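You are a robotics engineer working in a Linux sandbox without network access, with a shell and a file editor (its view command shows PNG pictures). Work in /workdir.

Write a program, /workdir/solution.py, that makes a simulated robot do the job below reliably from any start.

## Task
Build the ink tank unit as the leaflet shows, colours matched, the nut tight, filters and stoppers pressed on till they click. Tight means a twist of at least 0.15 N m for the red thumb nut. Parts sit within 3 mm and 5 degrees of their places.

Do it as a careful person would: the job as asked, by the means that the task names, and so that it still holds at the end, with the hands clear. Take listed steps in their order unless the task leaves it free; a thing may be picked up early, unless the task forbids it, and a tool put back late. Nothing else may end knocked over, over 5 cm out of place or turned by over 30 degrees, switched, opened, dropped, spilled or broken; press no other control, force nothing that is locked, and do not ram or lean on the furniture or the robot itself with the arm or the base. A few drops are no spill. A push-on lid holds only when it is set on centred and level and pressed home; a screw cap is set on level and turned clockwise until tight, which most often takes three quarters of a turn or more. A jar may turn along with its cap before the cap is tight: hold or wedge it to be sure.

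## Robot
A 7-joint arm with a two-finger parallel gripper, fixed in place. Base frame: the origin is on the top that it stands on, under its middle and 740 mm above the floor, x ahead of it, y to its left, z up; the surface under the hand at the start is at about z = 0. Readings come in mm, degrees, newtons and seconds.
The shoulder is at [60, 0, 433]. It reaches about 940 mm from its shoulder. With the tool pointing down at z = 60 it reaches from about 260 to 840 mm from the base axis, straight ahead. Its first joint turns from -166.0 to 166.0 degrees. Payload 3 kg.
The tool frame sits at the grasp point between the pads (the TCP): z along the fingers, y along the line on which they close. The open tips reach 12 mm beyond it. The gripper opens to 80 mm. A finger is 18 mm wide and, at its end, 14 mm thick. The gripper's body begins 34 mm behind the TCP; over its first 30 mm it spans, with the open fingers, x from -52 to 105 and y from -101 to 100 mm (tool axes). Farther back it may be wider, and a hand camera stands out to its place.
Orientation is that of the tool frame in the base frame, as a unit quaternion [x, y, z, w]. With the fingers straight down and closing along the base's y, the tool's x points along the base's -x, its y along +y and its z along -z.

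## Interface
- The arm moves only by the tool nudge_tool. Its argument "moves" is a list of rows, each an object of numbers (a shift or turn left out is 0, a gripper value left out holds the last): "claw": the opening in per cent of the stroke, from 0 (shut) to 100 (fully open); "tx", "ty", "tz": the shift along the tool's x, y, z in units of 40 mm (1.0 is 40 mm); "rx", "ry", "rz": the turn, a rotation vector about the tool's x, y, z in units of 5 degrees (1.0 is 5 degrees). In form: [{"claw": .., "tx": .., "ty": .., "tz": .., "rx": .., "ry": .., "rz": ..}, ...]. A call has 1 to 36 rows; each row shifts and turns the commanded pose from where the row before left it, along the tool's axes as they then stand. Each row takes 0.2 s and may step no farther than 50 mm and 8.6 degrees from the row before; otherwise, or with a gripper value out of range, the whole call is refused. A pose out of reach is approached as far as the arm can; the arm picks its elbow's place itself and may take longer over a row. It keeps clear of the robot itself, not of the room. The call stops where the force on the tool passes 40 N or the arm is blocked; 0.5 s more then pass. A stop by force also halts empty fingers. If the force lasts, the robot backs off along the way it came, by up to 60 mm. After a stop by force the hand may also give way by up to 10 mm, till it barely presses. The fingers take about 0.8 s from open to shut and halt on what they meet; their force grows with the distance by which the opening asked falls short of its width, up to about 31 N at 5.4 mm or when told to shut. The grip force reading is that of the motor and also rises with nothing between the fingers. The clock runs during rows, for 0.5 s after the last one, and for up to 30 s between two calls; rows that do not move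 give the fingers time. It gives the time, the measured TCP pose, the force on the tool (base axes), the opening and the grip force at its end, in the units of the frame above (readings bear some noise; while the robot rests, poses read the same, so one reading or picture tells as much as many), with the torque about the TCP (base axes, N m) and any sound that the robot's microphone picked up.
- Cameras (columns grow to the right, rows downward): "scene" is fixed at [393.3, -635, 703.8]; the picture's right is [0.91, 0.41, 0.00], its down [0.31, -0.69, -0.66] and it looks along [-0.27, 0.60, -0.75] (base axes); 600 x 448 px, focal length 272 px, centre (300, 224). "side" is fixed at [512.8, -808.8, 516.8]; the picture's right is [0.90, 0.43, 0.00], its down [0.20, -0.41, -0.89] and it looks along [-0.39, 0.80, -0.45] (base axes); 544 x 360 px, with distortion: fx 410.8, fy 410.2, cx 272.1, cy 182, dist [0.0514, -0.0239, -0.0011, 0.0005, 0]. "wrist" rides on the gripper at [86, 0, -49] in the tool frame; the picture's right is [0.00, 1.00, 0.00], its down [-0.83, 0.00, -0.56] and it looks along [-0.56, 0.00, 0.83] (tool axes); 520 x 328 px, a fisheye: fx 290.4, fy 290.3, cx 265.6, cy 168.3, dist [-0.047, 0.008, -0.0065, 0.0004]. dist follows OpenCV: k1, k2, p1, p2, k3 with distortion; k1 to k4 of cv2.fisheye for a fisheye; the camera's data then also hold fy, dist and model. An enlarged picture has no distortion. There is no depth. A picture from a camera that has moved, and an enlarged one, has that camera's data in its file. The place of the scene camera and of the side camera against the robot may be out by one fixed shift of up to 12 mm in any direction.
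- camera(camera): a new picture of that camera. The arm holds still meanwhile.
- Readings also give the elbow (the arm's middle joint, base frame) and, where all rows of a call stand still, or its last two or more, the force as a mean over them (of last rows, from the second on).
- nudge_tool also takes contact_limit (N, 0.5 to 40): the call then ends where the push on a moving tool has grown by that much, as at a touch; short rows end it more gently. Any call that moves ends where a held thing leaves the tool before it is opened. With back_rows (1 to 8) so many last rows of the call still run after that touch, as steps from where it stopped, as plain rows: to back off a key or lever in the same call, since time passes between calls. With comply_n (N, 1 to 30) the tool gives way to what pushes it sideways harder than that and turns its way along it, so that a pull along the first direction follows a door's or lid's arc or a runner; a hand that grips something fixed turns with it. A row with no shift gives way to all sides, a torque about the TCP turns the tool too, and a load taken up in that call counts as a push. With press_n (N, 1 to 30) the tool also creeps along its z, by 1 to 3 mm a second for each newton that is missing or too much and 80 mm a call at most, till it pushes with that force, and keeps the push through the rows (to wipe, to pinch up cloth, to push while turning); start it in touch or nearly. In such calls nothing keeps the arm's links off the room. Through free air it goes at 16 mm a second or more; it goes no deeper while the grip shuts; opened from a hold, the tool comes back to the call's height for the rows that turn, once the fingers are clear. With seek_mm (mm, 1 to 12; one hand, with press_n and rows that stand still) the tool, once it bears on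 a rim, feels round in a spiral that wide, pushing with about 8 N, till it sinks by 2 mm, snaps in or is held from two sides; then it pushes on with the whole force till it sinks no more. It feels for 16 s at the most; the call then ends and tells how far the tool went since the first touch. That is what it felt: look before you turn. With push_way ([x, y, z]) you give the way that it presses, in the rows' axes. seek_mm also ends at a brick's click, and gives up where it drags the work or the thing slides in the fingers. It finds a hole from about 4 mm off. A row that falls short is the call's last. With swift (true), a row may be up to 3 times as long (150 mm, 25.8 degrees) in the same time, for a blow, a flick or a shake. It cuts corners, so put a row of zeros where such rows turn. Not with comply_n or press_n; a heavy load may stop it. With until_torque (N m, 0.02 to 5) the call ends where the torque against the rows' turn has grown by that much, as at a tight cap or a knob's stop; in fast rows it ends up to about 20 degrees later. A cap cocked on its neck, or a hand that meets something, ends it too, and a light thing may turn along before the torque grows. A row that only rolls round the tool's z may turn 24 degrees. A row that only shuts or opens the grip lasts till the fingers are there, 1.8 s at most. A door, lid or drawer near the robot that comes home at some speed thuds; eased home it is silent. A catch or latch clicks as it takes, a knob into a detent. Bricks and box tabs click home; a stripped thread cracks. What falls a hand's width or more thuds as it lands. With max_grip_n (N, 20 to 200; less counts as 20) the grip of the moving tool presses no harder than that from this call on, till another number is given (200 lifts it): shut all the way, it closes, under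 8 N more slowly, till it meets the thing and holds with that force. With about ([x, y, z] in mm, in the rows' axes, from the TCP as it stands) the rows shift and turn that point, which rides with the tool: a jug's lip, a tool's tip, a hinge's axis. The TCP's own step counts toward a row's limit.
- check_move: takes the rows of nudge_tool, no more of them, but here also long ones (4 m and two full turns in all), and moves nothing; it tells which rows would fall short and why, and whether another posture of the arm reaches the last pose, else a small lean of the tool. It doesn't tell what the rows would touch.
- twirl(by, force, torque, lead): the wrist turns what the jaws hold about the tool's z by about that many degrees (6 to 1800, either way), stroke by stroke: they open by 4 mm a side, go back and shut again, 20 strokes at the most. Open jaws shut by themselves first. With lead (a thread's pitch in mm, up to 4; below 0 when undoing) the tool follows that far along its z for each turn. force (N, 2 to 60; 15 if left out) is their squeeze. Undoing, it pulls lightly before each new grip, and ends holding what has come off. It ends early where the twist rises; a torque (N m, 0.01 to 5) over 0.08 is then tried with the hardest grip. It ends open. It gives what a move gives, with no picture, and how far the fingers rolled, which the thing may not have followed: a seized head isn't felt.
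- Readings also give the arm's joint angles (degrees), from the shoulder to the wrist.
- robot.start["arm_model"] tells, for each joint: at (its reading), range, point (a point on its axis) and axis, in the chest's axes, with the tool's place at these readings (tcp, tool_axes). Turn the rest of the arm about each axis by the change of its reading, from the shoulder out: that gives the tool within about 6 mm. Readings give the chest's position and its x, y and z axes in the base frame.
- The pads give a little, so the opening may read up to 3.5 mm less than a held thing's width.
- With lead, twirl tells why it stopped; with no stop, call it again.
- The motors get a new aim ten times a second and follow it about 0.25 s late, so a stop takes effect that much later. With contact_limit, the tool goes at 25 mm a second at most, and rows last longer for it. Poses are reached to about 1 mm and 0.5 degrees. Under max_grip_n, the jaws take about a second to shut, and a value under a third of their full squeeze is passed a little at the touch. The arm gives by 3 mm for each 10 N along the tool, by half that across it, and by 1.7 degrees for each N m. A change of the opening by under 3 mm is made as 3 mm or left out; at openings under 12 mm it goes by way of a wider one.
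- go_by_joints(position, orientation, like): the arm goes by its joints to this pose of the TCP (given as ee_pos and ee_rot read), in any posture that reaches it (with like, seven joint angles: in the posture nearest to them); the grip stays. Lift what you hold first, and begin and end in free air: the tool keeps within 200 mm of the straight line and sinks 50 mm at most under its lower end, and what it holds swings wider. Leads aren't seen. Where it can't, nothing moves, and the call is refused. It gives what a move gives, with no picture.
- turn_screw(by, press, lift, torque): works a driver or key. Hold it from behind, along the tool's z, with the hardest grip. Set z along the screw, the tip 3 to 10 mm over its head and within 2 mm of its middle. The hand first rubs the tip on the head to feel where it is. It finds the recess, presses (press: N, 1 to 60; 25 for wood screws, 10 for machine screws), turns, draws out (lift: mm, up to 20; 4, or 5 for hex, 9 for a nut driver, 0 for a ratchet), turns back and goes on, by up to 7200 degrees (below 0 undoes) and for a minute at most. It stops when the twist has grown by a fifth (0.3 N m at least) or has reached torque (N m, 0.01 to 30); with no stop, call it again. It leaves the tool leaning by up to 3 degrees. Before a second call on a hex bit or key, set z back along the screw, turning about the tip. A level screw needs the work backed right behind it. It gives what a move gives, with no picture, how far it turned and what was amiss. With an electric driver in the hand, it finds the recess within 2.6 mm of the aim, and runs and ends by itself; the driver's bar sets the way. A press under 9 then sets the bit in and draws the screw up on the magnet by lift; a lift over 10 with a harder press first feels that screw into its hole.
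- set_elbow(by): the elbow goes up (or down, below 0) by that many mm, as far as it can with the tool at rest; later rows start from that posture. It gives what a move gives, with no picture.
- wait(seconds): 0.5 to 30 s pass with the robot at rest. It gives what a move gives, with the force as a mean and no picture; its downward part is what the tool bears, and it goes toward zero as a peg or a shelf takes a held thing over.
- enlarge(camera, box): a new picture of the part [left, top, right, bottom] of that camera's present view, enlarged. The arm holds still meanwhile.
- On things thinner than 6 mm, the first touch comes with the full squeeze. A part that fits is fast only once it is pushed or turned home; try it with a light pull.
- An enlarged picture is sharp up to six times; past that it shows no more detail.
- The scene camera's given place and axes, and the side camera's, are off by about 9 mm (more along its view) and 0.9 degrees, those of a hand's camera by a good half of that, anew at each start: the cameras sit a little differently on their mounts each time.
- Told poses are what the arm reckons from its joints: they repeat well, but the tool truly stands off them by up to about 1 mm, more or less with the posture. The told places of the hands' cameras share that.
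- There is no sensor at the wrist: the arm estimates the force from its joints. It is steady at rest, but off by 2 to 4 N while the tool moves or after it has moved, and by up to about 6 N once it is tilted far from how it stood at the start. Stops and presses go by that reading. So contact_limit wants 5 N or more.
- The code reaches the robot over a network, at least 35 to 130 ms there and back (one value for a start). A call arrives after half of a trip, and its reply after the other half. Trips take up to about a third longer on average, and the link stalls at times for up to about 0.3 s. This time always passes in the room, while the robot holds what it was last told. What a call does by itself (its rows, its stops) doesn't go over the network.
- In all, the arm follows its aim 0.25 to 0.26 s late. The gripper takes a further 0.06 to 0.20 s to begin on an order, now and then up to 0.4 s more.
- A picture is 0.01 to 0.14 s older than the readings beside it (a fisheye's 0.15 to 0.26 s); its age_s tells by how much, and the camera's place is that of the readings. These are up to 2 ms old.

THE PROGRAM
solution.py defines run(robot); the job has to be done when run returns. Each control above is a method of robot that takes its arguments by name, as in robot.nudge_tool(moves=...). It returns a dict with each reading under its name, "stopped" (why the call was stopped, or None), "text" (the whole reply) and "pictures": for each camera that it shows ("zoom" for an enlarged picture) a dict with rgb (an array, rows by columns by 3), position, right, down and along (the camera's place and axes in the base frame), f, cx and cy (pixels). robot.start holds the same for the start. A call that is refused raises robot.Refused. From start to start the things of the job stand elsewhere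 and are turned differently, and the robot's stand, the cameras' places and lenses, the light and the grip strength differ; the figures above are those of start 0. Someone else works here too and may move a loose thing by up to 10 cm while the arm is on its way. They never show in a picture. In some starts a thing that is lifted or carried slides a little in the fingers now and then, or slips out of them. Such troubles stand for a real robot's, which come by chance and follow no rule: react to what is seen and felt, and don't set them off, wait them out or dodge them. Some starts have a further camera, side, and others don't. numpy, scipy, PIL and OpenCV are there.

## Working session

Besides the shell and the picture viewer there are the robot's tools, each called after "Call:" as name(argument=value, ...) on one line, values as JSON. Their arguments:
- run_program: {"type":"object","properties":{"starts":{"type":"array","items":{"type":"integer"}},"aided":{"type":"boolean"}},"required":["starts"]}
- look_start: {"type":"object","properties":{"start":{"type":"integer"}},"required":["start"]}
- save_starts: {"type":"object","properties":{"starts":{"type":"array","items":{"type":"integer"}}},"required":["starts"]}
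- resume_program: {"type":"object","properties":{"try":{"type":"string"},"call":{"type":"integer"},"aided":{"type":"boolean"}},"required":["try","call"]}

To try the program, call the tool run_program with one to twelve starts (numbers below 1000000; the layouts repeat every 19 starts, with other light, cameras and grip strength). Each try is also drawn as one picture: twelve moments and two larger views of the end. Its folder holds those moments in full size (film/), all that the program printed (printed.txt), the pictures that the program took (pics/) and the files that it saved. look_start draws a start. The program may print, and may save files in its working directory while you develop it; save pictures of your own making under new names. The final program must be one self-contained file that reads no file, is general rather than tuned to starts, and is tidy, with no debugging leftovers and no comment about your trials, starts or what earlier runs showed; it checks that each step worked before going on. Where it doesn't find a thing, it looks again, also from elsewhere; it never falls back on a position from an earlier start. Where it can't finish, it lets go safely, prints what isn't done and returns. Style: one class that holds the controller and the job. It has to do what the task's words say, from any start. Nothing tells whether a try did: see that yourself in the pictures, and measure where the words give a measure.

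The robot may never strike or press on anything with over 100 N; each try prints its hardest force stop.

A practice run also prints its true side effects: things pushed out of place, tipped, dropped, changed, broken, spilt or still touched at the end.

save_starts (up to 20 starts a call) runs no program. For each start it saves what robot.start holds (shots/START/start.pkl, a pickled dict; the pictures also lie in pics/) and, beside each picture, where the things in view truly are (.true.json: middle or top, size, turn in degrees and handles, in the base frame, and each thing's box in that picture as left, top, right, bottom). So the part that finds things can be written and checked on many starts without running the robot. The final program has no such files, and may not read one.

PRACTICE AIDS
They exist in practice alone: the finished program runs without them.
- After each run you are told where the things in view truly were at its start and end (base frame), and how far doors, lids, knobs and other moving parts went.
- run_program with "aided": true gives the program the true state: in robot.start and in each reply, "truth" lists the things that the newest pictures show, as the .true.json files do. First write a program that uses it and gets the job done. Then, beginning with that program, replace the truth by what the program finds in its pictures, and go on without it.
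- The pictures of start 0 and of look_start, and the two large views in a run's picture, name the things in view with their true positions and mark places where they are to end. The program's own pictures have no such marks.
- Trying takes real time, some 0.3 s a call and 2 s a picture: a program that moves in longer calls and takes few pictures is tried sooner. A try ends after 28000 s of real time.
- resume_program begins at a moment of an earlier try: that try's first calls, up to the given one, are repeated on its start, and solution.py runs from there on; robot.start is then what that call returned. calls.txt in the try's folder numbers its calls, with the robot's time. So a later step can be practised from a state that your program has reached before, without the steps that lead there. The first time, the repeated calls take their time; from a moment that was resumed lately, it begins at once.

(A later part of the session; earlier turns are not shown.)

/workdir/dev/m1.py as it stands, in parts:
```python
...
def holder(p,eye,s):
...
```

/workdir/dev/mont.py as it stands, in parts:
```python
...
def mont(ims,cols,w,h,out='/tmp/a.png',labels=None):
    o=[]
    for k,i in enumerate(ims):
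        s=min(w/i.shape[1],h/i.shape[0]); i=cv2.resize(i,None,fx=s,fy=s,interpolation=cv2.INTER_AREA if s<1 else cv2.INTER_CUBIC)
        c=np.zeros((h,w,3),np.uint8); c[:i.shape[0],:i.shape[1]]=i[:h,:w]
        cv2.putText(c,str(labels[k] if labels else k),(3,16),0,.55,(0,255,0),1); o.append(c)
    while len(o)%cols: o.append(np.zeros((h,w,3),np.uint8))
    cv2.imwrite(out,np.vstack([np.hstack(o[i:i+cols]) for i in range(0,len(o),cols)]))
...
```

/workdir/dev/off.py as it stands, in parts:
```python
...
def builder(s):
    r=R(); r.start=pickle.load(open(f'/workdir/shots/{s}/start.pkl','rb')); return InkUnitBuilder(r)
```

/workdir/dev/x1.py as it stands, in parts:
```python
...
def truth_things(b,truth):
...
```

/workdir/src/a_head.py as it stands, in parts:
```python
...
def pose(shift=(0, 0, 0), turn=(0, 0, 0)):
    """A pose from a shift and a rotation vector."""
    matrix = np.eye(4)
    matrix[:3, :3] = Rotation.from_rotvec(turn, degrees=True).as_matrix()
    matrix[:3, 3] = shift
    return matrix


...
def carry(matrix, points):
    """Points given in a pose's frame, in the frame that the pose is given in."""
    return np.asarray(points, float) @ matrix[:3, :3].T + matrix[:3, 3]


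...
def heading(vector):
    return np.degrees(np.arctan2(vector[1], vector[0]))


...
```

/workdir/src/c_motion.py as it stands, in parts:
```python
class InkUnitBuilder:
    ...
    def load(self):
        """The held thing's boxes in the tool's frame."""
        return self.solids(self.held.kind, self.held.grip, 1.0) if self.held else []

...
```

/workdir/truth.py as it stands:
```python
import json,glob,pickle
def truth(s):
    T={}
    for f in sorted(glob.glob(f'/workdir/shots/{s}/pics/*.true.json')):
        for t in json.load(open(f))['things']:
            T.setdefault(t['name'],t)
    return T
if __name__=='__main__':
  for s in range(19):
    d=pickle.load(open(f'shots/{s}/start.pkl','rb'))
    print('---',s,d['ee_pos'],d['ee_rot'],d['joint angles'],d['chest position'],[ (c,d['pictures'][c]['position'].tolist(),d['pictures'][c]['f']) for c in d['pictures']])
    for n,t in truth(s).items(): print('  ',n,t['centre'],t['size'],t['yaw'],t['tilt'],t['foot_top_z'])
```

```bash
cd /workdir; cat src/g_plan.py; cat dev/x1.py dev/off.py dev/p1.py
```

```text
    # ------------------------------------------------------------------ planning

    def ways_down(self, tools, boxes, opening, rise, closed=None, load=()):
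        """For tool poses that are come at from `rise` above: the joints up there, and a cost (inf: barred)."""
        joints, costs = np.zeros((len(tools), 7)), np.full(len(tools), np.inf)
        gaps = np.where(self.clearance(tools, self.floors, opening, closed, most=1.0) > 0, 8.0, 0.0)
        for lift in [height for height in (0, 4, 10, 20, 40, 70) if height < rise] + [rise]:
            free = gaps > 0
            gaps[free] = np.minimum(gaps[free], self.clearance(
                raised(tools[free], lift), boxes, opening, None if lift else closed, load, most=8.0))
        free = np.flatnonzero(gaps > 0)
        if len(free):
            joints[free], costs[free] = self.postures(tools[free], boxes, rise)
            costs[free] += 6 / (gaps[free] + 1)
        return joints, costs

    def grasps(self, thing):
        """Ways to take a thing where it lies: the tool's pose, the thing's width there and a cost."""
        across, along = thing.pose[:3, 1], thing.pose[:3, 2]
        if thing.kind == "tank":
            faces = [(across, 2 * TANK_HALF[1], 0), (thing.pose[:3, 0], 2 * TANK_HALF[0], 0)]
        elif thing.kind == "bar":
            faces = [(across, 2 * BAR_HALF[1], 0), (along, 2 * BAR_HALF[2], 0)]
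        else:
            width, length = 2 * max(part[0] for part in TURNED[thing.kind]), TURNED[thing.kind][-1][2]
            faces = [(frame[:3, 1], width, 0) for frame in spun(thing.pose, 15)[:12]]
            if abs(along[2]) < 0.8:
                faces = [(across, width, 0), (along, length, 3)]
        found = []
        for normal, width, penalty in faces:
            if abs(normal[2]) > 0.3:
                continue
            lengthwise = penalty > 0
            rolls = int(thing.kind in TURNED and abs(along[2]) < 0.8)
            heights = [width / 2] if lengthwise else GRIP_AT[thing.kind]
            skews = [(0, 0)] + [(yaw, roll) for yaw in (-20, 0, 20) for roll in (-10, 0, 10) if yaw or roll] * rolls
            for (rank, height), side, pitch, (skew, roll) in product(enumerate(heights), (90, -90), PITCHES, skews):
                if rank and (skew or roll):
                    continue
                tool = hand_pose((0, 0, 0), heading(normal) + side + skew, pitch, roll)
                tool[:3, 3] = carry(thing.pose, (0, 0, height)) - PAD_Z * tool[:3, 2]
                opening = width + SLACK + 0.3 * abs(skew)
                lowest = carry(tool, corners(self.hand_boxes(opening)[-6:]))[:, 2].min()
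                tool = raised(tool, max(0.0, self.floor_at(tool[:3, 3]) + 1.0 - lowest))
                found.append((tool, width, opening, penalty + 0.5 * rank + abs(pitch) / 25 + abs(skew) / 5 + abs(roll) / 4))
        return [np.array(column) for column in zip(*found)] if found else [np.zeros((0, 4, 4))] + [np.zeros(0)] * 3

    def takes(self, thing, wanted=None):
        """The grasps that the arm can make, cheapest first; `wanted` picks among the thing's poses in the tool."""
        tools, widths, openings, costs = self.grasps(thing)
        grips = np.linalg.inv(tools) @ thing.pose
        chosen = np.ones(len(tools), bool) if wanted is None else wanted(grips)
        found = []
        for opening, width in set(zip(openings[chosen], widths[chosen])):
            some = np.flatnonzero(chosen & (openings == opening) & (widths == width))
            joints, extra = self.ways_down(tools[some], self.obstacles(thing), opening, APPROACH, closed=width)
            found += [SimpleNamespace(grip=grips[i], width=width, opening=opening, joints=above, cost=costs[i] + cost)
                      for i, above, cost in zip(some, joints, extra) if cost < np.inf]
        return sorted(found, key=lambda take: take.cost)

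    def seat(self, thing):
        """The pose that a part has in the finished unit."""
        top = BAY_FLOOR + TANK_HEIGHT
        if thing.kind in PORT_Y:
            sunk = TANK_HEIGHT + PORT_HEIGHT - ENTRY[thing.kind]
            return self.things[f"{thing.colour} tank"].pose @ pose((0, PORT_Y[thing.kind], sunk))
        return self.holder.pose @ pose({"tank": (BAY_X.get(thing.colour, 0), 0, BAY_FLOOR),
                                        "bar": (0, 0, top + BAR_HALF[2]),
                                        "nut": (0, 0, top + 2 * BAR_HALF[2])}[thing.kind])

    @staticmethod
    def fit_grips(kind, grips):
        """Which of a part's poses in the tool allow it to be set into the unit."""
        square = np.abs(grips[:, 1, 1 if kind in ("tank", "bar") else 2])
        lean = np.degrees(np.arccos(np.clip(-grips[:, 2, 2], -1, 1)))
        if kind in ("tank", "bar"):
            return (square > 0.99) & (lean < (48 if kind == "tank" else 25))
        return (square < 0.1) & (lean < (3 if kind == "nut" else 48))

    def setting(self, thing, grip, width):
        """The cheapest way to set a part, held so, on its seat: its pose there, the joints above and a cost."""
        goals = spun(self.seat(thing), {"tank": 360, "bar": 180}.get(thing.kind, 15))
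        tools = goals @ np.linalg.inv(grip)
        boxes = self.obstacles(thing, self.things.get(f"{thing.colour} tank") if thing.kind == "tank" else None)
        short = 3.0 * (thing.kind in PORT_Y)
        joints, costs = self.ways_down(raised(tools, short), boxes, width + RELEASE, HOVER[thing.kind] - short, closed=width)
        if short:
            costs += 2.0 * (self.clearance(tools, boxes, width, most=1.0) < 0.5)
        if thing.kind == "nut":
            costs += np.abs(joints[:, 6] - self.limits[6].mean() + 70) / 20
        best = np.argmin(costs)
        return SimpleNamespace(goal=goals[best], joints=joints[best], cost=costs[best])

    def direct_take(self, thing):
        """The best grasp with which the part can go straight into the unit, or None."""
        best, least = None, np.inf
        for take in self.takes(thing, lambda grips: self.fit_grips(thing.kind, grips)):
            if take.cost < least:
                cost = take.cost + self.setting(thing, take.grip, take.width).cost
                if cost < least:
                    best, least = take, cost
        return best

    def free_spots(self, thing):
        """Clear places on the table or in a tray, between the things that stand there."""
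        holder, leaflet = self.holder.pose, self.things["leaflet"].pose
        outline = np.vstack([corners(self.floors[1:] + self.solids("holder", holder)),
                             carry(leaflet, [(x * LEAFLET_WIDTH / 2, 0, 0) for x in (-1, 1)])])
        outline = cv2.convexHull(outline[:, :2].astype(np.float32))
        radius = {"bar": 110, "tank": 50}.get(thing.kind, 32)
        spots = [(*spot[:2], self.floor_at(spot))
                 for spot in carry(holder, list(product(range(-440, 441, 40), range(-120, 201, 40), [0])))
                 if cv2.pointPolygonTest(outline, (spot[0], spot[1]), True) > 30]
        frames = np.array([[pose(np.add(spot, (0, 0, 61)))] for spot in spots])
        gaps = box_gaps(frames, np.array([(radius, radius, 60.0)]), self.obstacles(thing), most=60.0)
        chosen = []
        for index in np.argsort(-gaps):
            if gaps[index] > 0 and all(np.linalg.norm(np.subtract(spots[index], spot)) > 70 for spot in chosen):
                chosen.append(spots[index])
        return chosen[:14]

    def resting_poses(self, thing):
        """Poses on clear places from which the part could be taken straight into the unit, with costs."""
        lying = thing.kind in PORT_Y and thing.pose[2, 2] < 0.8
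        attitude = pose(turn=(0, 90 * lying, 0)) @ pose((0, 0, -MIDDLE[thing.kind]))
        attitude = raised(attitude, -corners(self.solids(thing.kind, attitude))[:, 2].min())
        goals = np.array([frame @ attitude for spot in self.free_spots(thing) for frame in spun(pose(spot), 30)])
        if not len(goals):
            return goals, np.zeros(0)
        tools, widths, openings, costs = self.grasps(SimpleNamespace(kind=thing.kind, pose=goals[0]))
        grips = np.linalg.inv(tools) @ goals[0]
        for best in sorted(np.flatnonzero(self.fit_grips(thing.kind, grips)), key=lambda index: costs[index]):
            if self.setting(thing, grips[best], widths[best]).cost < np.inf:
                costs = self.ways_down(raised(goals @ np.linalg.inv(grips[best]), 0.5), self.obstacles(thing),
                                       openings[best], APPROACH)[1]
                return goals[costs < np.inf], costs[costs < np.inf]
        return goals[:0], np.zeros(0)

    def laying(self, thing, grip, width, goals, costs):
        """The cheapest way to lay a part, held so, at one of the goals: its pose there, the joints above, a cost."""
        options = []
        for tilt in (0, 16, -16):
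            tools = goals @ np.linalg.inv(grip)
            tools = tools @ pose(turn=(0, tilt, 0))
            drop = [self.floor_at(goal[:3, 3]) - corners(self.solids(thing.kind, tool @ grip))[:, 2].min()
                    for goal, tool in zip(goals, tools)]
            tools[:, 2, 3] += np.array(drop) + 1.0
            upright = np.flatnonzero(tools[:, 2, 2] < -0.6)
            joints, extra = self.ways_down(tools[upright], self.obstacles(thing), width + RELEASE, APPROACH)
            options += [SimpleNamespace(goal=tools[i] @ grip, joints=above, cost=costs[i] + cost)
                        for i, above, cost in zip(upright, joints, extra) if cost < np.inf]
            if options:
                return min(options, key=lambda option: option.cost)
        return None

    def roundabout_take(self, thing):
        """A grasp with which the part can be laid down again where it is better to take, and those places."""
        goals, costs = self.resting_poses(thing)
        if len(goals):
            for take in self.takes(thing)[:40]:
                if self.laying(thing, take.grip, take.width, goals, costs):
                    return take, goals, costs
        raise Trouble(f"I find no way to take the {thing.name}")

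import time,pickle
np.set_printoptions(precision=2,suppress=True,linewidth=150)
def truth_pose(t):
    n=t['name']; c=np.array(t['centre'],float); col=n.split()[0]
    if n=='ink tank holder': return 'holder','holder',None,pose((c[0],c[1],0),(0,0,t['yaw']))
    if n.endswith('ink tank'): return col+' tank','tank',col,pose((c[0],c[1],t['foot_top_z'][0]),(0,0,t['yaw']))
    if n=='clamp bar': return 'clamp bar','bar',None,pose(c,(0,0,t['yaw']))
    if n=='red thumb nut': return 'thumb nut','nut','red',pose((c[0],c[1],t['foot_top_z'][0]))
    if 'leaflet' in n: return 'leaflet','leaflet',None,pose((c[0],c[1],0),(0,0,t['yaw']))@pose((0,-96.5,0))
    if 'tray' in n: return None
    k=n.split()[-1]; L=TURNED[k][-1][2]
    return col+' '+k,k,col,pose(c,(0,0,t['yaw']+180))@pose(turn=(0,t['tilt'],0))@pose((0,0,-L/2))
def truth_things(b,truth):
    for t in truth:
        r=truth_pose(t)
        if r is None: continue
        key,k,col,T=r
        if key in b.things: b.things[key].pose=T
        else: b.things[key]=SimpleNamespace(name=key,kind=k,colour=col,pose=T,doubt=0.5,grip=None,done=False)
    b.holder=b.things['holder']
    if 'leaflet' not in b.things: b.things['leaflet']=SimpleNamespace(name='leaflet',kind='leaflet',colour=None,pose=b.holder.pose@pose((0,224,0)),doubt=.5)
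def nominal_trays(b):
    for x in (-290,290):
        F=b.holder.pose@pose((x,40,0)); b.floors.append(box((-145,-155,0),(145,155,6),F))
        b.woodwork+=[box((-145,-155,0),(-139,155,15),F),box((139,-155,0),(145,155,15),F),box((-145,-155,0),(145,-149,15),F),box((-145,149,0),(145,155,15),F)]
def say(b,tag,r):
    extra=[l for l in r['text'].split('\n') if not l.startswith(('time','ee_','force','ft_','finger','gripper','joint','elbow','chest'))]
    print(tag,b.tool[:3,3],'F',b.force,'M',r['ft_torque'],'gap',b.gap,r['gripper_force'],extra)
import sys,pickle,glob
sys.path.insert(0,'/workdir'); sys.path.insert(0,'/workdir/dev')
exec(''.join(open(f).read() for f in sorted(glob.glob('/workdir/src/[a-y]_*.py')))+open('/workdir/dev/x1.py').read())
from truth import truth
class R: pass
def builder(s):
    r=R(); r.start=pickle.load(open(f'/workdir/shots/{s}/start.pkl','rb')); return InkUnitBuilder(r)
exec(open('/workdir/dev/off.py').read())
for s in eval(sys.argv[1]):
    b=builder(s); truth_things(b,list(truth(s).values())); nominal_trays(b); print('---',s,b.holder.pose[:2,3])
    for grp in ([c+' tank' for c in COLOURS],['clamp bar'],['thumb nut'],[c+' filter' for c in COLOURS],[c+' stopper' for c in COLOURS]):
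        todo=[b.things[n] for n in grp if n in b.things]
        while todo:
            t0=time.time()
            for t in todo:
                take=b.direct_take(t)
                if take: break
            tag='direct'
            if not take:
                t=todo[0]; tag='ROUND'
                try:
                    take,goals,costs=b.roundabout_take(t); L=b.laying(t,take.grip,take.width,goals,costs)
                    T=t.pose@np.linalg.inv(take.grip); tag+=' from %s w%.0f lean %.0f cost %.1f to %s'%(t.pose[:3,3],take.width,np.degrees(np.arccos(-T[2,2])),take.cost,L.goal[:3,3])
                    t.pose=raised(L.goal,-1); take=b.direct_take(t)
                except Trouble as e: print('!!!!',e,t.pose[:3,3]); take=None
            if take:
                S=b.setting(t,take.grip,take.width); T=t.pose@np.linalg.inv(take.grip); P=np.linalg.inv(b.holder.pose)@S.goal@np.linalg.inv(take.grip)
                print('%-16s'%t.name,tag,'take %.1f lean %.0f'%(take.cost,np.degrees(np.arccos(-T[2,2]))),'set %.1f yaw %.0f z %.0f'%(S.cost,heading(-P[:3,0]),P[2,3]),S.joints.round(),'%.1fs'%(time.time()-t0))
            else: print('FAIL',t.name,tag)
            t.pose=b.seat(t); todo=[u for u in todo if u is not t]
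```

```bash
cd /workdir; cat dev/fit0.py dev/m4.py dev/m5.py dev/m6.py dev/m7.py dev/mont.py; cat truth.py; cat dev/e7.py; sed -n '/^def goto/,$p' runs/013_start4/solution.py | head -40
```

```text
import numpy as np, cv2, pickle, sys
from scipy.spatial.transform import Rotation as Rot
from scipy.optimize import least_squares
from scipy.ndimage import map_coordinates
sys.path.insert(0,'/workdir/dev')
from mont import mont
def Rz(a): return Rot.from_euler('z',a,degrees=True).as_matrix()
def load(r): return pickle.load(open(f'/workdir/runs/{r}/shots.pkl','rb'))
def cam(s,cal):
    p=s['pic']; A=np.array([p['right'],p['down'],p['along']]).T
    if s.get('fixed'): return np.array(p['position']),A
    R=s['R']
    return p['position']+R@cal[:3], R@Rot.from_rotvec(np.radians(cal[3:6])).as_matrix()@R.T@A
def proj(s,cal,X):
    c,A=cam(s,cal); v=(X-c)@A; p=s['pic']
    return p['f']*v[...,:2]/v[...,2:]+[p['cx']-.5,p['cy']-.5]
def ray(s,cal,u):
    c,A=cam(s,cal); p=s['pic']; d=A@[(u[0]+.5-p['cx'])/p['f'],(u[1]+.5-p['cy'])/p['f'],1]; return c,d/np.linalg.norm(d)
def tri(obs,cal):
    M=np.zeros((3,3));b=np.zeros(3)
    for s,u in obs:
        c,d=ray(s,cal,u); Q=np.eye(3)-np.outer(d,d); M+=Q;b+=Q@c
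    return np.linalg.solve(M,b)
def seg(a,b,n=8,m=.12):
    a=np.array(a,float);b=np.array(b,float);t=np.linspace(m,1-m,n)[:,None]
    return a+(b-a)*t, np.tile((b-a)/np.linalg.norm(b-a),(n,1))
def rect(x0,x1,y0,y1,z,n=6):
    c=[(x0,y0,z),(x1,y0,z),(x1,y1,z),(x0,y1,z)]; return [seg(c[i],c[(i+1)%4],n) for i in range(4)]
def circ(c,r,n=32):
    a=np.arange(n)*2*np.pi/n; return np.array(c)+r*np.c_[np.cos(a),np.sin(a),0*a], np.c_[-np.sin(a),np.cos(a),0*a]
def sil(c,r,z0,z1,eye,n=6):
    e=eye[:2]-c[:2]; a=np.arctan2(e[1],e[0]); b=np.arccos(min(r/np.linalg.norm(e),.999))
    return [seg([c[0]+r*np.cos(a+k*b),c[1]+r*np.sin(a+k*b),z0],[c[0]+r*np.cos(a+k*b),c[1]+r*np.sin(a+k*b),z1],n) for k in (1,-1)]
def cat(L): return np.vstack([l[0] for l in L]),np.vstack([l[1] for l in L])
def hidden(eye,P,boxes=(),cyls=(),eps=.15):
    d=P-eye; h=np.zeros(len(P),bool)
    for lo,hi in boxes:
        with np.errstate(all='ignore'):
            a=(np.array(lo)+eps-eye)/d;b=(np.array(hi)-eps-eye)/d
        t0=np.minimum(a,b).max(1);t1=np.maximum(a,b).min(1); h|=(t0<t1)&(t0<1)&(t1>0)
    for x,y,r,z0,z1 in cyls:
        o=eye[:2]-[x,y];A=(d[:,:2]**2).sum(1);B=d[:,:2]@o;D=B*B-A*(o@o-(r-eps)**2);q=np.sqrt(np.maximum(D,0))
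        a=(z0+eps-eye[2])/d[:,2];b=(z1-eps-eye[2])/d[:,2]
        t0=np.maximum((-B-q)/A,np.minimum(a,b));t1=np.minimum((-B+q)/A,np.maximum(a,b)); h|=(D>0)&(t0<t1)&(t0<1)
    return h
def fit(shots,model,par,free,ranges=(10,6,4,3,2,2),draw=None,prior={}):
    # model(par,eye_world,shot)->P,T,visible
    par=dict(par)
    def cal(p): return np.array([p['c%d'%i] for i in range(6)])
    ims=[cv2.GaussianBlur(np.sqrt(s['pic']['rgb'].astype(np.float32)),(0,0),.8) for s in shots]
    for L in ranges:
        M=[]
        for s,im in zip(shots,ims):
            P,T,vis=model(par,cam(s,cal(par))[0],s); u=proj(s,cal(par),P); t=proj(s,cal(par),P+.1*T)-u
            t/=np.linalg.norm(t,axis=1)[:,None]+1e-9; n=np.c_[-t[:,1],t[:,0]]
            k=np.arange(-L-1,L+1.01,.25); q=u[:,None]+k[None,:,None]*n[:,None]
            v=sum(np.stack([map_coordinates(im[...,c],[q[...,1]+w*t[:,None,1],q[...,0]+w*t[:,None,0]],order=1) for c in range(3)],-1) for w in (-1.5,0,1.5))/3
            g=np.linalg.norm(v[:,4:]-v[:,:-4],axis=2); kk=k[2:-2]; j=(g*np.exp(-kk**2/(2*(1.2*L)**2))).argmax(1)
            r=np.arange(len(j)); ok=vis&(j>0)&(j<len(kk)-1)&(g[r,j]>.15)&(q.min((1,2))>2)&(q[...,0].max(1)<im.shape[1]-3)&(q[...,1].max(1)<im.shape[0]-3)
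            for _ in range(4):
                j=np.clip(j,1,len(kk)-2); j=j+np.argmax(np.c_[g[r,j-1],g[r,j],g[r,j+1]],1)-1
            M.append((ok,u+kk[j][:,None]*n,n))
        def res(x):
            p=dict(par,**dict(zip(free,x))); o=[]
            for s,(ok,m,n) in zip(shots,M):
                P=model(p,cam(s,cal(p))[0],s)[0]; o.append(((proj(s,cal(p),P)-m)*n).sum(1)[ok])
            o.append((x-x0)*.05); return np.concatenate(o)
        x0=np.array([par[k] for k in free],float)
        r=least_squares(res,x0,loss='cauchy',f_scale=max(.5,L/5),max_nfev=15); par.update(zip(free,r.x))
    print('med',np.median(np.abs(r.fun)).round(3),len(r.fun),{k:round(float(par[k]),2) for k in free})
    if draw:
        out=[]
        for s in shots:
            im=cv2.resize(s['pic']['rgb'][:,:,::-1],None,fx=2,fy=2,interpolation=cv2.INTER_CUBIC); P,T,vis=model(par,cam(s,cal(par))[0],s)
            for u in proj(s,cal(par),P)[vis]: cv2.circle(im,tuple(int(a) for a in np.round((u*2+.5)*8)),12,(0,255,0),-1,cv2.LINE_AA,3)
            out.append(im)
        mont(out,*draw)
    return par
from fit0 import *
S=load('005_start4'); par0=pickle.load(open('par2.pkl','rb')); cal={k:par0[k] for k in ['c%d'%i for i in range(6)]}
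print([(i,s['tag'][:8]) for i,s in enumerate(S)][9:])
def tank(p,eye,s):
    R=Rz(p['yaw']);o=np.array([p['x'],p['y'],p['z']]);e=R.T@(eye-o)
    L=[];a,b,h,r=20,25,p['h'],p['r']
    # silhouette of rounded edges
    def rounded(p0,p1,n1,n2):
        p0=np.array(p0,float);p1=np.array(p1,float);n1=np.array(n1,float);n2=np.array(n2,float)
        c0=p0-r*(n1+n2);c1=p1-r*(n1+n2);t=(p1-p0)/np.linalg.norm(p1-p0)
        n=np.cross(t,e-c0);n/=np.linalg.norm(n)
        if n@(n1+n2)<0:n=-n
        P,T=seg(c0+r*n,c1+r*n,8); ok=(n@n1>0)and(n@n2>0)
        return P,T,np.full(8,ok)
    E=[]
    for k in (1,-1):
        E+=[rounded([k*a,-b,h],[k*a,b,h],[k,0,0],[0,0,1]),rounded([-a,k*b,h],[a,k*b,h],[0,k,0],[0,0,1])]
        E+=[rounded([k*a,-b,0],[k*a,b,0],[k,0,0],[0,0,-1]),rounded([-a,k*b,0],[a,k*b,0],[0,k,0],[0,0,-1])]
        for j in (1,-1): E+=[rounded([k*a,j*b,0],[k*a,j*b,h],[k,0,0],[0,j,0])]
    L=[circ([0,p['ny'],h+p['nh']],p['ri']),circ([0,p['vy'],h+p['vh']],p['vt'],12)]+sil(np.array([0,p['ny']]),p['ro'],h,h+p['nh']-1,e,4)+sil(np.array([0,p['vy']]),p['vr'],h,h+p['vh']-1,e,4)+[circ([0,p['ny'],h+p['nh']-.5],p['ro'])]
    q=[(-p['lx'],-b,p['l0']),(p['lx'],-b,p['l0']),(p['lx'],-b,p['l1']),(-p['lx'],-b,p['l1'])]
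    L+=[seg(q[j],q[(j+1)%4],5) for j in range(4)]
    P,T=cat(L); v=np.ones(len(P),bool); v[-20:]=e[1]<-b-10
    P2,T2=cat(E); v=np.r_[v,np.concatenate([x[2] for x in E])]; P=np.vstack([P,P2]);T=np.vstack([T,T2])
    return P@R.T+o,T@R.T,v
if __name__=='__main__':
  p=dict(cal,x=436,y=374,z=0.5,yaw=-108,h=75,r=1.5,ny=-16.5,vy=17,nh=7,vh=8,ri=5,ro=7.5,vr=3,vt=2,lx=13,l0=35,l1=68)
  sh=S[9:15]
  p=fit(sh,tank,p,['x','y','z','yaw'],ranges=(10,6,4))
  p=fit(sh,tank,p,['x','y','z','yaw','h','r','ny','vy','nh','vh','ri','ro','vr','vt','lx','l0','l1'],ranges=(12,8,6,4,3,2),draw=(3,520,520))
from m4 import *
def lathe(profile_fn):
    def model(p,eye,s):
        R=Rz(p['yaw'])@Rot.from_euler('y',p['tilt'],degrees=True).as_matrix();o=np.array([p['x'],p['y'],p['z']])+np.array([p.get('dx%d'%s['i'],0),p.get('dy%d'%s['i'],0),0]);e=R.T@(eye-o)
        secs=profile_fn(p); L=[]
        for r,z0,z1,c0,c1 in secs:
            L+=sil(np.zeros(2),r,z0+c0,z1-c1,e,5)+[circ([0,0,z0],r-c0),circ([0,0,z1],r-c1),circ([0,0,z0+c0],r),circ([0,0,z1-c1],r)]
        P,T=cat(L)
        # keep only outline points: rays that graze nothing else
        cy=[]
        for r,z0,z1,c0,c1 in secs:
            cy+=[(0,0,r-c0*(1-k),z0+c0*k,(z0+z1)/2+.5) for k in (0,.25,.5,.75,1)]+[(0,0,r-c1*(1-k),(z0+z1)/2-.5,z1-c1*k) for k in (0,.25,.5,.75,1)]
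        vis=~hidden(e,e+(P-e)*1.5,[],cy,.04)
        return P@R.T+o,T@R.T,vis
    return model
for i,s in enumerate(S): s['i']=i
stop=lathe(lambda p:[(p['rs'],-p['L']/2,-p['L']/2+p['ls'],p['cs'],0.01),(p['rh'],-p['L']/2+p['ls'],p['L']/2,p['cb'],p['ct'])])
p=dict(cal,x=684,y=179,z=14.5,yaw=33,tilt=90,rs=4.7,rh=8,L=20,ls=6,cs=1,cb=.5,ct=1.5)
sh=[S[i] for i in (31,33,35,37)]
D=[a+str(s['i']) for s in sh for a in ('dx','dy')]; p.update({k:0 for k in D})
best=None
p['yaw']=57
p=fit(sh,stop,p,['x','y','yaw'],ranges=(40,30,20,10))
p=fit(sh,stop,p,D+['yaw','tilt','rs','rh','L','ls','cs','cb','ct'],ranges=(15,10,6,4,3,2),draw=(4,420,420,'/tmp/a1.png'))
fil=lathe(lambda p:[(p['r0'],-p['L']/2,-p['L']/2+p['l0'],p['ca'],0.01),(p['r1'],-p['L']/2+p['l0'],-p['L']/2+p['l1'],p['cb'],p['cb']),(p['r2'],-p['L']/2+p['l1'],p['L']/2,0.01,p['ct'])])
p=dict(cal,x=738,y=297,z=15,yaw=97,tilt=90,r0=6,r1=8.5,r2=3,L=25,l0=9,l1=19,ca=.5,cb=1,ct=.5)
sh=[S[i] for i in (39,40,42,41)]
D=[a+str(s['i']) for s in sh for a in ('dx','dy')]; p.update({k:0 for k in D})
p=fit(sh,fil,p,['x','y','yaw'],ranges=(40,30,20,10))
p=fit(sh,fil,p,D+['yaw','tilt','r0','r1','r2','L','l0','l1','ca','cb','ct'],ranges=(15,10,6,4,3,2),draw=(4,420,420,'/tmp/a2.png'))
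cv2.imwrite('/tmp/a.png',np.vstack([cv2.imread('/tmp/a1.png'),cv2.imread('/tmp/a2.png')]))
from fit0 import *
np.set_printoptions(precision=1,suppress=True)
par0=pickle.load(open('par2.pkl','rb')); cal=np.array([par0['c%d'%i] for i in range(6)])
S4=load('004_start4');S5=load('005_start4')
def toolray(s,u):
    c,d=ray(s,cal,u); return s['R'].T@(c-s['p']),s['R'].T@d
def on(s,u,ax,v):
    c,d=toolray(s,u); return c+d*(v-c[ax])/d[ax]
k=520/420
for nm,u in dict(tipL=(120,147),tipR=(275,147),outL=(77,147),outR=(320,147),backL=(107,291),backR=(285,291),xg=(196,201),ob=(55,291)).items(): print(nm,on(S4[6],np.array(u)*k,0,8.75))
z=on(S4[6],np.array((107,291))*k,0,8.75)[2]
for nm,u in dict(zg=(196,334),botL=(132,374),botR=(265,374)).items(): print(nm,on(S4[6],np.array(u)*k,2,z))
print(S5[0]['gap'])
for nm,u in dict(tipin=(292,69),tipout=(178,69),g0=(300,89),gb=(267,104),g1=(230,131),g2=(236,157),back=(201,232),backout=(86,233)).items(): print(nm,on(S5[0],np.array(u)*k,0,8.75))
out=[]
for i in (1,3,8,4):
    s=dict(S4[i],fixed=True); im=s['pic']['rgb'][:,:,::-1].copy(); im=cv2.resize(im,None,fx=1.6,fy=1.6)
    g=s['gap']/2
    def box(lo,hi,col,R=np.eye(3),o=np.zeros(3)):
        V=np.array([[x,y,z] for x in (lo[0],hi[0]) for y in (lo[1],hi[1]) for z in (lo[2],hi[2])],float)@R.T+o
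        u=proj(s,cal,V@s['R'].T+s['p']+OFF)*1.6
        for a in range(8):
            for b in (1,2,4):
                if not a&b: cv2.line(im,tuple(u[a].astype(int)),tuple(u[a|b].astype(int)),col,1)
    OFF=np.array(eval(sys.argv[1]))
    box((-9,g,-9),(9,g+14,12),(0,255,0)); box((-9,-g-14,-9),(9,-g,12),(0,255,0))
    box((-20,-101,-60),(20,100,-34),(0,0,255))
    box((-52,-18,-76),(-29,18,-42),(255,0,0))
    box((-15,-15,-22),(15,15,0),(0,255,255),Rot.from_euler('y',-34,degrees=True).as_matrix(),np.array([86,0,-49]))
    out.append(im)
mont(out,2,870,573)
from fit0 import *
def ortho(p,z,x0,x1,y0,y1,res):
    X,Y=np.meshgrid(np.arange(x0,x1,res),np.arange(y1,y0,-res)); P=np.stack([X,Y,0*X+z],-1)-p['position']
    v=P@np.array([p['right'],p['down'],p['along']]).T; u=(p['f']*v[...,:2]/v[...,2:]+[p['cx']-.5,p['cy']-.5]).astype(np.float32)
    im=cv2.remap(p['rgb'][:,:,::-1].copy(),u[...,0],u[...,1],cv2.INTER_CUBIC)
    for x in range(int(x0//100*100),int(x1),100):
        for y in range(int(y0//100*100),int(y1)+1,100): cv2.drawMarker(im,(int((x-x0)/res),int((y1-y)/res)),(0,255,0) if x or y else (0,0,255),0,6)
    return im
if __name__=='__main__':
  out=[]
  for s in (4,9,10,0,5,17):
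    p=pickle.load(open(f'../shots/{s}/start.pkl','rb'))['pictures']['scene']
    out.append(ortho(p,100,-250,250,-250,250,1))
  mont(out,3,500,500)
import cv2,numpy as np,pickle,sys
def mont(ims,cols,w,h,out='/tmp/a.png',labels=None):
    o=[]
    for k,i in enumerate(ims):
        s=min(w/i.shape[1],h/i.shape[0]); i=cv2.resize(i,None,fx=s,fy=s,interpolation=cv2.INTER_AREA if s<1 else cv2.INTER_CUBIC)
        c=np.zeros((h,w,3),np.uint8); c[:i.shape[0],:i.shape[1]]=i[:h,:w]
        cv2.putText(c,str(labels[k] if labels else k),(3,16),0,.55,(0,255,0),1); o.append(c)
    while len(o)%cols: o.append(np.zeros((h,w,3),np.uint8))
    cv2.imwrite(out,np.vstack([np.hstack(o[i:i+cols]) for i in range(0,len(o),cols)]))
if __name__=='__main__':
    S=pickle.load(open(sys.argv[1]+'/shots.pkl','rb'))
    idx=eval(sys.argv[2]) if len(sys.argv)>2 else range(len(S))
    cols=int(sys.argv[3]) if len(sys.argv)>3 else 3
    w=int(sys.argv[4]) if len(sys.argv)>4 else 520; h=int(sys.argv[5]) if len(sys.argv)>5 else w
    mont([S[i]['pic']['rgb'][:,:,::-1] for i in idx],cols,w,h,labels=[f"{i} {S[i]['tag']}" for i in idx])
    print(len(S),[(i,S[i]['pic']['rgb'].shape[:2],S[i]['pic']['f']) for i in idx])
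import json,glob,pickle
def truth(s):
    T={}
    for f in sorted(glob.glob(f'/workdir/shots/{s}/pics/*.true.json')):
        for t in json.load(open(f))['things']:
            T.setdefault(t['name'],t)
    return T
if __name__=='__main__':
  for s in range(19):
    d=pickle.load(open(f'shots/{s}/start.pkl','rb'))
    print('---',s,d['ee_pos'],d['ee_rot'],d['joint angles'],d['chest position'],[ (c,d['pictures'][c]['position'].tolist(),d['pictures'][c]['f']) for c in d['pictures']])
    for n,t in truth(s).items(): print('  ',n,t['centre'],t['size'],t['yaw'],t['tilt'],t['foot_top_z'])
def fresh(b,skip=('tank',)):
    r=b.robot.camera(camera='scene'); truth_things(b,[t for t in r['truth'] if not any(s in t['name'] for s in skip)])
def pick(b,t,T,op,up=50):
    b.set_opening(op); goto(b,raised(T,40)); b.line(raised(T,12),15); say(b,'down',b.line(T,3,contact_limit=8)); say(b,'shut',b.set_opening(0))
    t.grip=np.linalg.inv(b.tool)@t.pose; t.grip[1,3]=0; b.held=t
    say(b,'lift',b.line(raised(T,up)))
def run(robot):
    b=InkUnitBuilder(robot); truth_things(b,robot.start['truth']); H=pose((399.5,265.6,0.5),(0,0,0.2))
    for col,err in (('magenta',(0,0)),('black',(2,0)),('cyan',(0,2.5)),('yellow',(-1.5,1.5))):
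        t=b.things[col+' tank']; 
        if col=='magenta': t.pose=pose((435.8,373.1,0.5),(0,0,-107.5))
        else: t.pose=pose((-.4,-.6,0.5))@t.pose
        G=hand_pose((0,0,70),180,-22 if col=='yellow' else 0); T=t.pose@G
        pick(b,t,T,57,95)
        P=H@pose((BAY_X[col]+err[0],err[1],10))@G
        goto(b,raised(P,115)); snap(b,carry(H,(BAY_X[col],0,32)),2,'tank'); b.line(raised(P,27),20)
        say(b,'low',b.line(raised(P,-2),3,contact_limit=7))
        if b.tool[2,3]>P[2,3]+4: say(b,'seek',b.nudge([{}]*10,press_n=12,seek_mm=4,push_way=(-b.tool[2,:3]).tolist()))
        say(b,'in',b.rest())
        b.set_opening(58); b.held=None; t.pose=H@pose((BAY_X[col],0,10)); b.line(raised(b.tool,60))
    t=b.things['bar']; t.pose=pose((-.4,-.6,0.5))@t.pose
    G=hand_pose((0,0,6),180,-22); T=t.pose@G; print(b.inverse([T,t.pose@hand_pose((0,0,6),0)]))
    b.set_opening(30); goto(b,raised(T,60)); snap(b,t.pose[:3,3],2,'bar')
    pick(b,t,T,30,15); b.line(pose((0,50,15))@T); b.line(pose((0,50,110))@T)
    P=H@pose((0,0,90))@G
    goto(b,raised(P,60)); snap(b,carry(H,(0,0,105)),2,'bar'); b.line(raised(P,24),20); snap(b,carry(H,(0,0,105)),4,'bar');  snapf(b,carry(H,(0,0,105)),'side',6,'bar')
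    say(b,'seek',b.nudge([{}]*10,press_n=10,seek_mm=4)); say(b,'in',b.rest())
    b.set_opening(24); b.held=None; t.pose=H@pose((0,0,90)); b.line(raised(b.tool,60)); snap(b,carry(H,(0,0,95)),3,'bar')
    t=b.things['nut']; t.pose=pose((-.4,-.6,0.5))@t.pose
    T=hand_pose(t.pose[:3,3]+[0,0,15],0); pick(b,t,T,36)
    P=hand_pose(carry(H,(0,0,105+15)),0)
    goto(b,raised(P,40)); snap(b,carry(H,(0,0,105)),3,'nut'); b.line(raised(P,4),20); snap(b,carry(H,(0,0,105)),4,'nut');  snapf(b,carry(H,(0,0,105)),'side',6,'nut')
    say(b,'seek',b.nudge([{}]*10,press_n=6,seek_mm=3)); say(b,'in',b.rest()); snap(b,carry(H,(0,0,105)),4,'nut');  snapf(b,carry(H,(0,0,105)),'side',6,'nut')
    for i in range(4):
        r=b.note(robot.twirl(by=1080,torque=0.25,lead=1.0)); say(b,'twirl',r); print(r['time'],b.joints)
        snapf(b,carry(H,(0,0,105)),'side',6,'tw')
        if r['stopped']: break
    b.line(raised(b.tool,40)); snap(b,carry(H,(0,0,105)),4,'nut')
def goto(b,T):
    q,room=b.inverse([T])
    if room[0]<0: raise RuntimeError('no ik %s'%q)
    ok=b.travel(q[0])
    if not ok: raise RuntimeError('no way')
def say(b,tag,r):
    extra=[l for l in r['text'].split('\n') if not l.startswith(('time','ee_','force','ft_','finger','gripper','joint','elbow','chest'))]
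    print(tag,b.tool[:3,3],'F',b.force,'M',r['ft_torque'],'gap',b.gap,r['gripper_force'],extra)
SHOTS=[]
def snap(b,X,mag,tag=''):
    b.rest(); t=carry(np.linalg.inv(b.tool),X)-[85.4,1.8,-42.7]
    v=np.array([t[1],-.826*t[0]-.5636*t[2],-.5636*t[0]+.826*t[2]])
    r=np.hypot(v[0],v[1]); th=np.arctan2(r,v[2]); th*=1-.047*th**2+.008*th**4
    u=np.array([265.6,168.3])+290.4*th*v[:2]/max(r,1e-9); h=np.array([260,25])/mag; h[1]=min(h[1],20); u=np.clip(u,h,[520,328]-h)
    r=b.robot.enlarge(camera='wrist',box=[int(a) for a in (*(u-h),*(u+h))])
    SHOTS.append(dict(tag=tag,cam='zoom',pic=r['pictures']['zoom'],p=b.tool[:3,3].copy(),R=b.tool[:3,:3].copy(),gap=b.gap)); pickle.dump(SHOTS,open('shots.pkl','wb'))
def snapf(b,X,c='scene',mag=6,tag=''):
    P=b.robot.start['pictures'].get(c) or b.robot.camera(camera=c)['pictures'][c]; d=np.array(X)-P['position']; H,W=P['rgb'].shape[:2]
    u=np.array([P['cx'],P['cy']])+P['f']*np.array([d@P['right'],d@P['down']])/(d@P['along'])
    h=np.array([W,H])/2/mag; u=np.clip(u,h,[W,H]-h)
    r=b.robot.enlarge(camera=c,box=[int(a) for a in (*(u-h),*(u+h))])
    SHOTS.append(dict(tag=tag,cam='zoom',pic=r['pictures']['zoom'],p=b.tool[:3,3].copy(),R=b.tool[:3,:3].copy(),gap=b.gap,fixed=True)); pickle.dump(SHOTS,open('shots.pkl','wb'))
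def fresh(b,skip=('tank',)):
    r=b.robot.camera(camera='scene'); truth_things(b,[t for t in r['truth'] if not any(s in t['name'] for s in skip)])
def pick(b,t,T,op,up=50):
    b.set_opening(op); goto(b,raised(T,40)); b.line(raised(T,12),15); say(b,'down',b.line(T,3,contact_limit=8)); say(b,'shut',b.set_opening(0))
    t.grip=np.linalg.inv(b.tool)@t.pose; t.grip[1,3]=0; b.held=t
    say(b,'lift',b.line(raised(T,up)))
def run(robot):
    b=InkUnitBuilder(robot); truth_things(b,robot.start['truth']); H=pose((399.5,265.6,0.5),(0,0,0.2))
    for col,err in (('magenta',(0,0)),('black',(2,0)),('cyan',(0,2.5)),('yellow',(-1.5,1.5))):
        t=b.things[col+' tank']; 
        if col=='magenta': t.pose=pose((435.8,373.1,0.5),(0,0,-107.5))
        else: t.pose=pose((-.4,-.6,0.5))@t.pose
        G=hand_pose((0,0,70),180,-22 if col=='yellow' else 0); T=t.pose@G
        pick(b,t,T,57,95)
        P=H@pose((BAY_X[col]+err[0],err[1],10))@G
        goto(b,raised(P,115)); snap(b,carry(H,(BAY_X[col],0,32)),2,'tank'); b.line(raised(P,27),20)
        say(b,'low',b.line(raised(P,-2),3,contact_limit=7))
        if b.tool[2,3]>P[2,3]+4: say(b,'seek',b.nudge([{}]*10,press_n=12,seek_mm=4,push_way=(-b.tool[2,:3]).tolist()))
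```

View /workdir/start0/pics/000_scene.png

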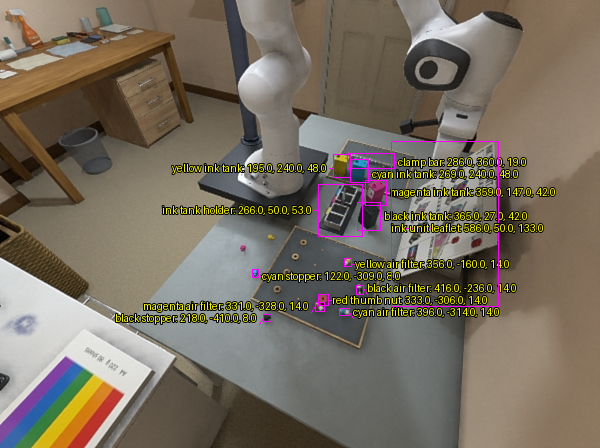

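View /workdir/start0/pics/000_wrist.png

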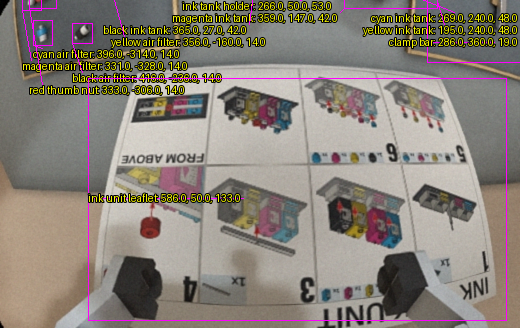

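```bash
cd /workdir; cat > dev/l1.py <<'E'
exec(open('/workdir/dev/off.py').read())
for s in range(19):
    b=builder(s); T=truth(s); truth_things(b,list(T.values())); H=np.linalg.inv(b.holder.pose); st=b.robot.start
    print(s,'H',b.holder.pose[:2,3].round(),round(heading(b.holder.pose[:,0])),'tcp',b.tool[:3,3].round(),'inH',carry(H,b.tool[:3,3]).round()[:2],'yaw',round(heading(-b.tool[:,0])),'z',b.tool[2,2].round(2),list(st['pictures']),'scene inH',carry(H,st['pictures']['scene']['position']).round(),round(st['pictures']['scene']['f']),st['pictures']['scene']['rgb'].shape[:2],st['pictures']['wrist']['rgb'].shape[:2], len(b.things))
E
python3 dev/l1.py; python3 - <<'E'
import pickle
d=pickle.load(open('/workdir/shots/3/start.pkl','rb'))
print({k:(v if k not in('pictures',) else {c:{a:(b if a!='rgb' else b.shape) for a,b in p.items()} for c,p in v.items()}) for k,v in d.items() if k not in ('arm_model','text')})
E
```

```text
0 H [266.  50.] -90 tcp [485.   8. 313.] inH [ 42. 219.] yaw 0 z -1.0 ['scene', 'wrist', 'side'] scene inH [685. 127. 704.] 272 (448, 600) (328, 520) 16
1 H [500. 216.] 0 tcp [480.  66. 317.] inH [ -20. -150.] yaw 0 z -1.0 ['scene', 'wrist', 'side'] scene inH [-267.  274.  544.] 256 (448, 600) (328, 520) 16
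2 H [266.  50.] -90 tcp [ 332. -284.  309.] inH [334.  66.] yaw 0 z -1.0 ['scene', 'wrist', 'side'] scene inH [ 542. -200.  545.] 229 (448, 600) (328, 520) 16
3 H [266. 150.] -90 tcp [458. 242. 370.] inH [-92. 192.] yaw 0 z -1.0 ['scene', 'wrist', 'side'] scene inH [640. -35. 703.] 227 (448, 600) (328, 520) 16
4 H [400. 266.] 0 tcp [342. 322. 317.] inH [-58.  56.] yaw 0 z -1.0 ['scene', 'wrist', 'side'] scene inH [  -7. -749.  706.] 309 (448, 600) (328, 520) 16
5 H [506. 201.] -135 tcp [331. 335. 332.] inH [  29. -218.] yaw 0 z -1.0 ['scene', 'wrist', 'side'] scene inH [799. 166. 709.] 295 (448, 600) (328, 520) 16
6 H [266.  50.] -90 tcp [ 188. -407.  386.] inH [457. -78.] yaw 0 z -1.0 ['scene', 'wrist', 'side'] scene inH [540. 120. 704.] 251 (448, 600) (328, 520) 16
7 H [266.  50.] -90 tcp [ 356. -308.  347.] inH [358.  90.] yaw 0 z -1.0 ['scene', 'wrist', 'side'] scene inH [ 685. -206.  706.] 256 (448, 600) (328, 520) 16
8 H [266.  50.] -90 tcp [ 458. -160.  313.] inH [210. 192.] yaw 0 z -1.0 ['scene', 'wrist', 'side'] scene inH [539. -38. 542.] 212 (448, 600) (328, 520) 16
9 H [450. 266.] 0 tcp [ 432. -103.  324.] inH [ -18. -369.] yaw 0 z -1.0 ['scene', 'wrist', 'side'] scene inH [-392.  218.  546.] 245 (448, 600) (328, 520) 16
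10 H [266. 250.] -90 tcp [530.  62. 344.] inH [188. 264.] yaw 0 z -1.0 ['scene', 'wrist', 'side'] scene inH [-386.  -42.  702.] 262 (448, 600) (328, 520) 16
11 H [266. 150.] -90 tcp [ 492. -116.  307.] inH [266. 226.] yaw 0 z -1.0 ['scene', 'wrist', 'side'] scene inH [637. 122. 705.] 236 (448, 600) (328, 520) 14
12 H [450. 266.] 0 tcp [326. 276. 379.] inH [-124.   10.] yaw 0 z -1.0 ['scene', 'wrist', 'side'] scene inH [ -41. -749.  706.] 265 (448, 600) (328, 520) 16
13 H [266.  50.] -90 tcp [426. 266. 348.] inH [-216.  160.] yaw 0 z -1.0 ['scene', 'wrist', 'side'] scene inH [535. -36. 546.] 235 (448, 600) (328, 520) 16
14 H [436. -59.] -45 tcp [484. -38. 321.] inH [19. 48.] yaw 0 z -1.0 ['scene', 'wrist', 'side'] scene inH [ 154. -447.  547.] 294 (448, 600) (328, 520) 16
15 H [266.  50.] -90 tcp [509. -92. 336.] inH [142. 243.] yaw 0 z -1.0 ['scene', 'wrist', 'side'] scene inH [534. -53. 704.] 213 (448, 600) (328, 520) 16
16 H [450. 266.] 0 tcp [427. 241. 346.] inH [-23. -25.] yaw 0 z -1.0 ['scene', 'wrist', 'side'] scene inH [ -46. -894.  712.] 274 (448, 600) (328, 520) 16
17 H [266.  50.] -90 tcp [ 446. -191.  358.] inH [241. 180.] yaw 0 z -1.0 ['scene', 'wrist', 'side'] scene inH [538. -44. 701.] 289 (448, 600) (328, 520) 16
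18 H [400. 266.] 0 tcp [204. 433. 378.] inH [-196.  167.] yaw 0 z -1.0 ['scene', 'wrist', 'side'] scene inH [   3. -892.  558.] 236 (448, 600) (328, 520) 16
{'stopped': None, 'time': 0.0, 'ee_pos': [458.3, 242.0, 370.5], 'ee_rot': [0.0, 1.0, 0.0, 0.0], 'force': [0.0, 0.0, 0.0], 'ft_torque': [0.0, 0.0, 0.0], 'finger_gap': 80.0, 'gripper_force': 0.0, 'joint angles': [28.1, -9.5, 3.1, 139.0, 0.7, 50.5, 30.8], 'elbow': [83.9, 18.1, 757.9], 'chest position': [0.2, -0.3, 432.9], 'chest axes': [[1.0, 0.0, 0.0], [0.0, 1.0, 0.0], [0.0, 0.0, 1.0]], 'pictures': {'scene': {'position': array([ 230.6, -489.6,  702.6]), 'right': array([ 0.7025, -0.7117,  0.    ]), 'down': array([-0.5687, -0.5613, -0.6013]), 'along': array([ 0.428 ,  0.4224, -0.799 ]), 'f': 226.7, 'cx': 300.0, 'cy': 224.0, 'age_s': 0.106, 'rgb': (448, 600, 3)}, 'wrist': {'position': array([373.8, 241.9, 418.9]), 'right': array([ 6.e-04,  1.e+00, -1.e-04]), 'down': array([ 8.275e-01, -4.000e-04,  5.616e-01]), 'along': array([ 5.616e-01, -4.000e-04, -8.275e-01]), 'f': 290.4, 'cx': 265.6, 'cy': 168.3, 'fy': 290.3, 'dist': array([-0.047 ,  0.008 , -0.0065,  0.0004]), 'model': 'fisheye', 'age_s': 0.197, 'rgb': (328, 520, 3)}, 'side': {'position': array([ 22.4, 939.2, 348.4]), 'right': array([-0.9693, -0.246 ,  0.    ]), 'down': array([-0.0623,  0.2456, -0.9674]), 'along': array([ 0.238 , -0.9376, -0.2534]), 'f': 434.1, 'cx': 272.1, 'cy': 182.0, 'fy': 433.4, 'dist': array([ 0.0514, -0.0239, -0.0011,  0.0005,  0.    ]), 'model': 'radial', 'age_s': 0.075, 'rgb': (360, 544, 3)}}}
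```

```bash
cd /workdir; python3 - <<'E'
import sys,pickle,cv2
sys.path.insert(0,'dev')
from mont import mont
mont([pickle.load(open(f'shots/{s}/start.pkl','rb'))['pictures']['scene']['rgb'][:,:,::-1] for s in range(19)],5,400,300)
E
```

```text
(no output)
```

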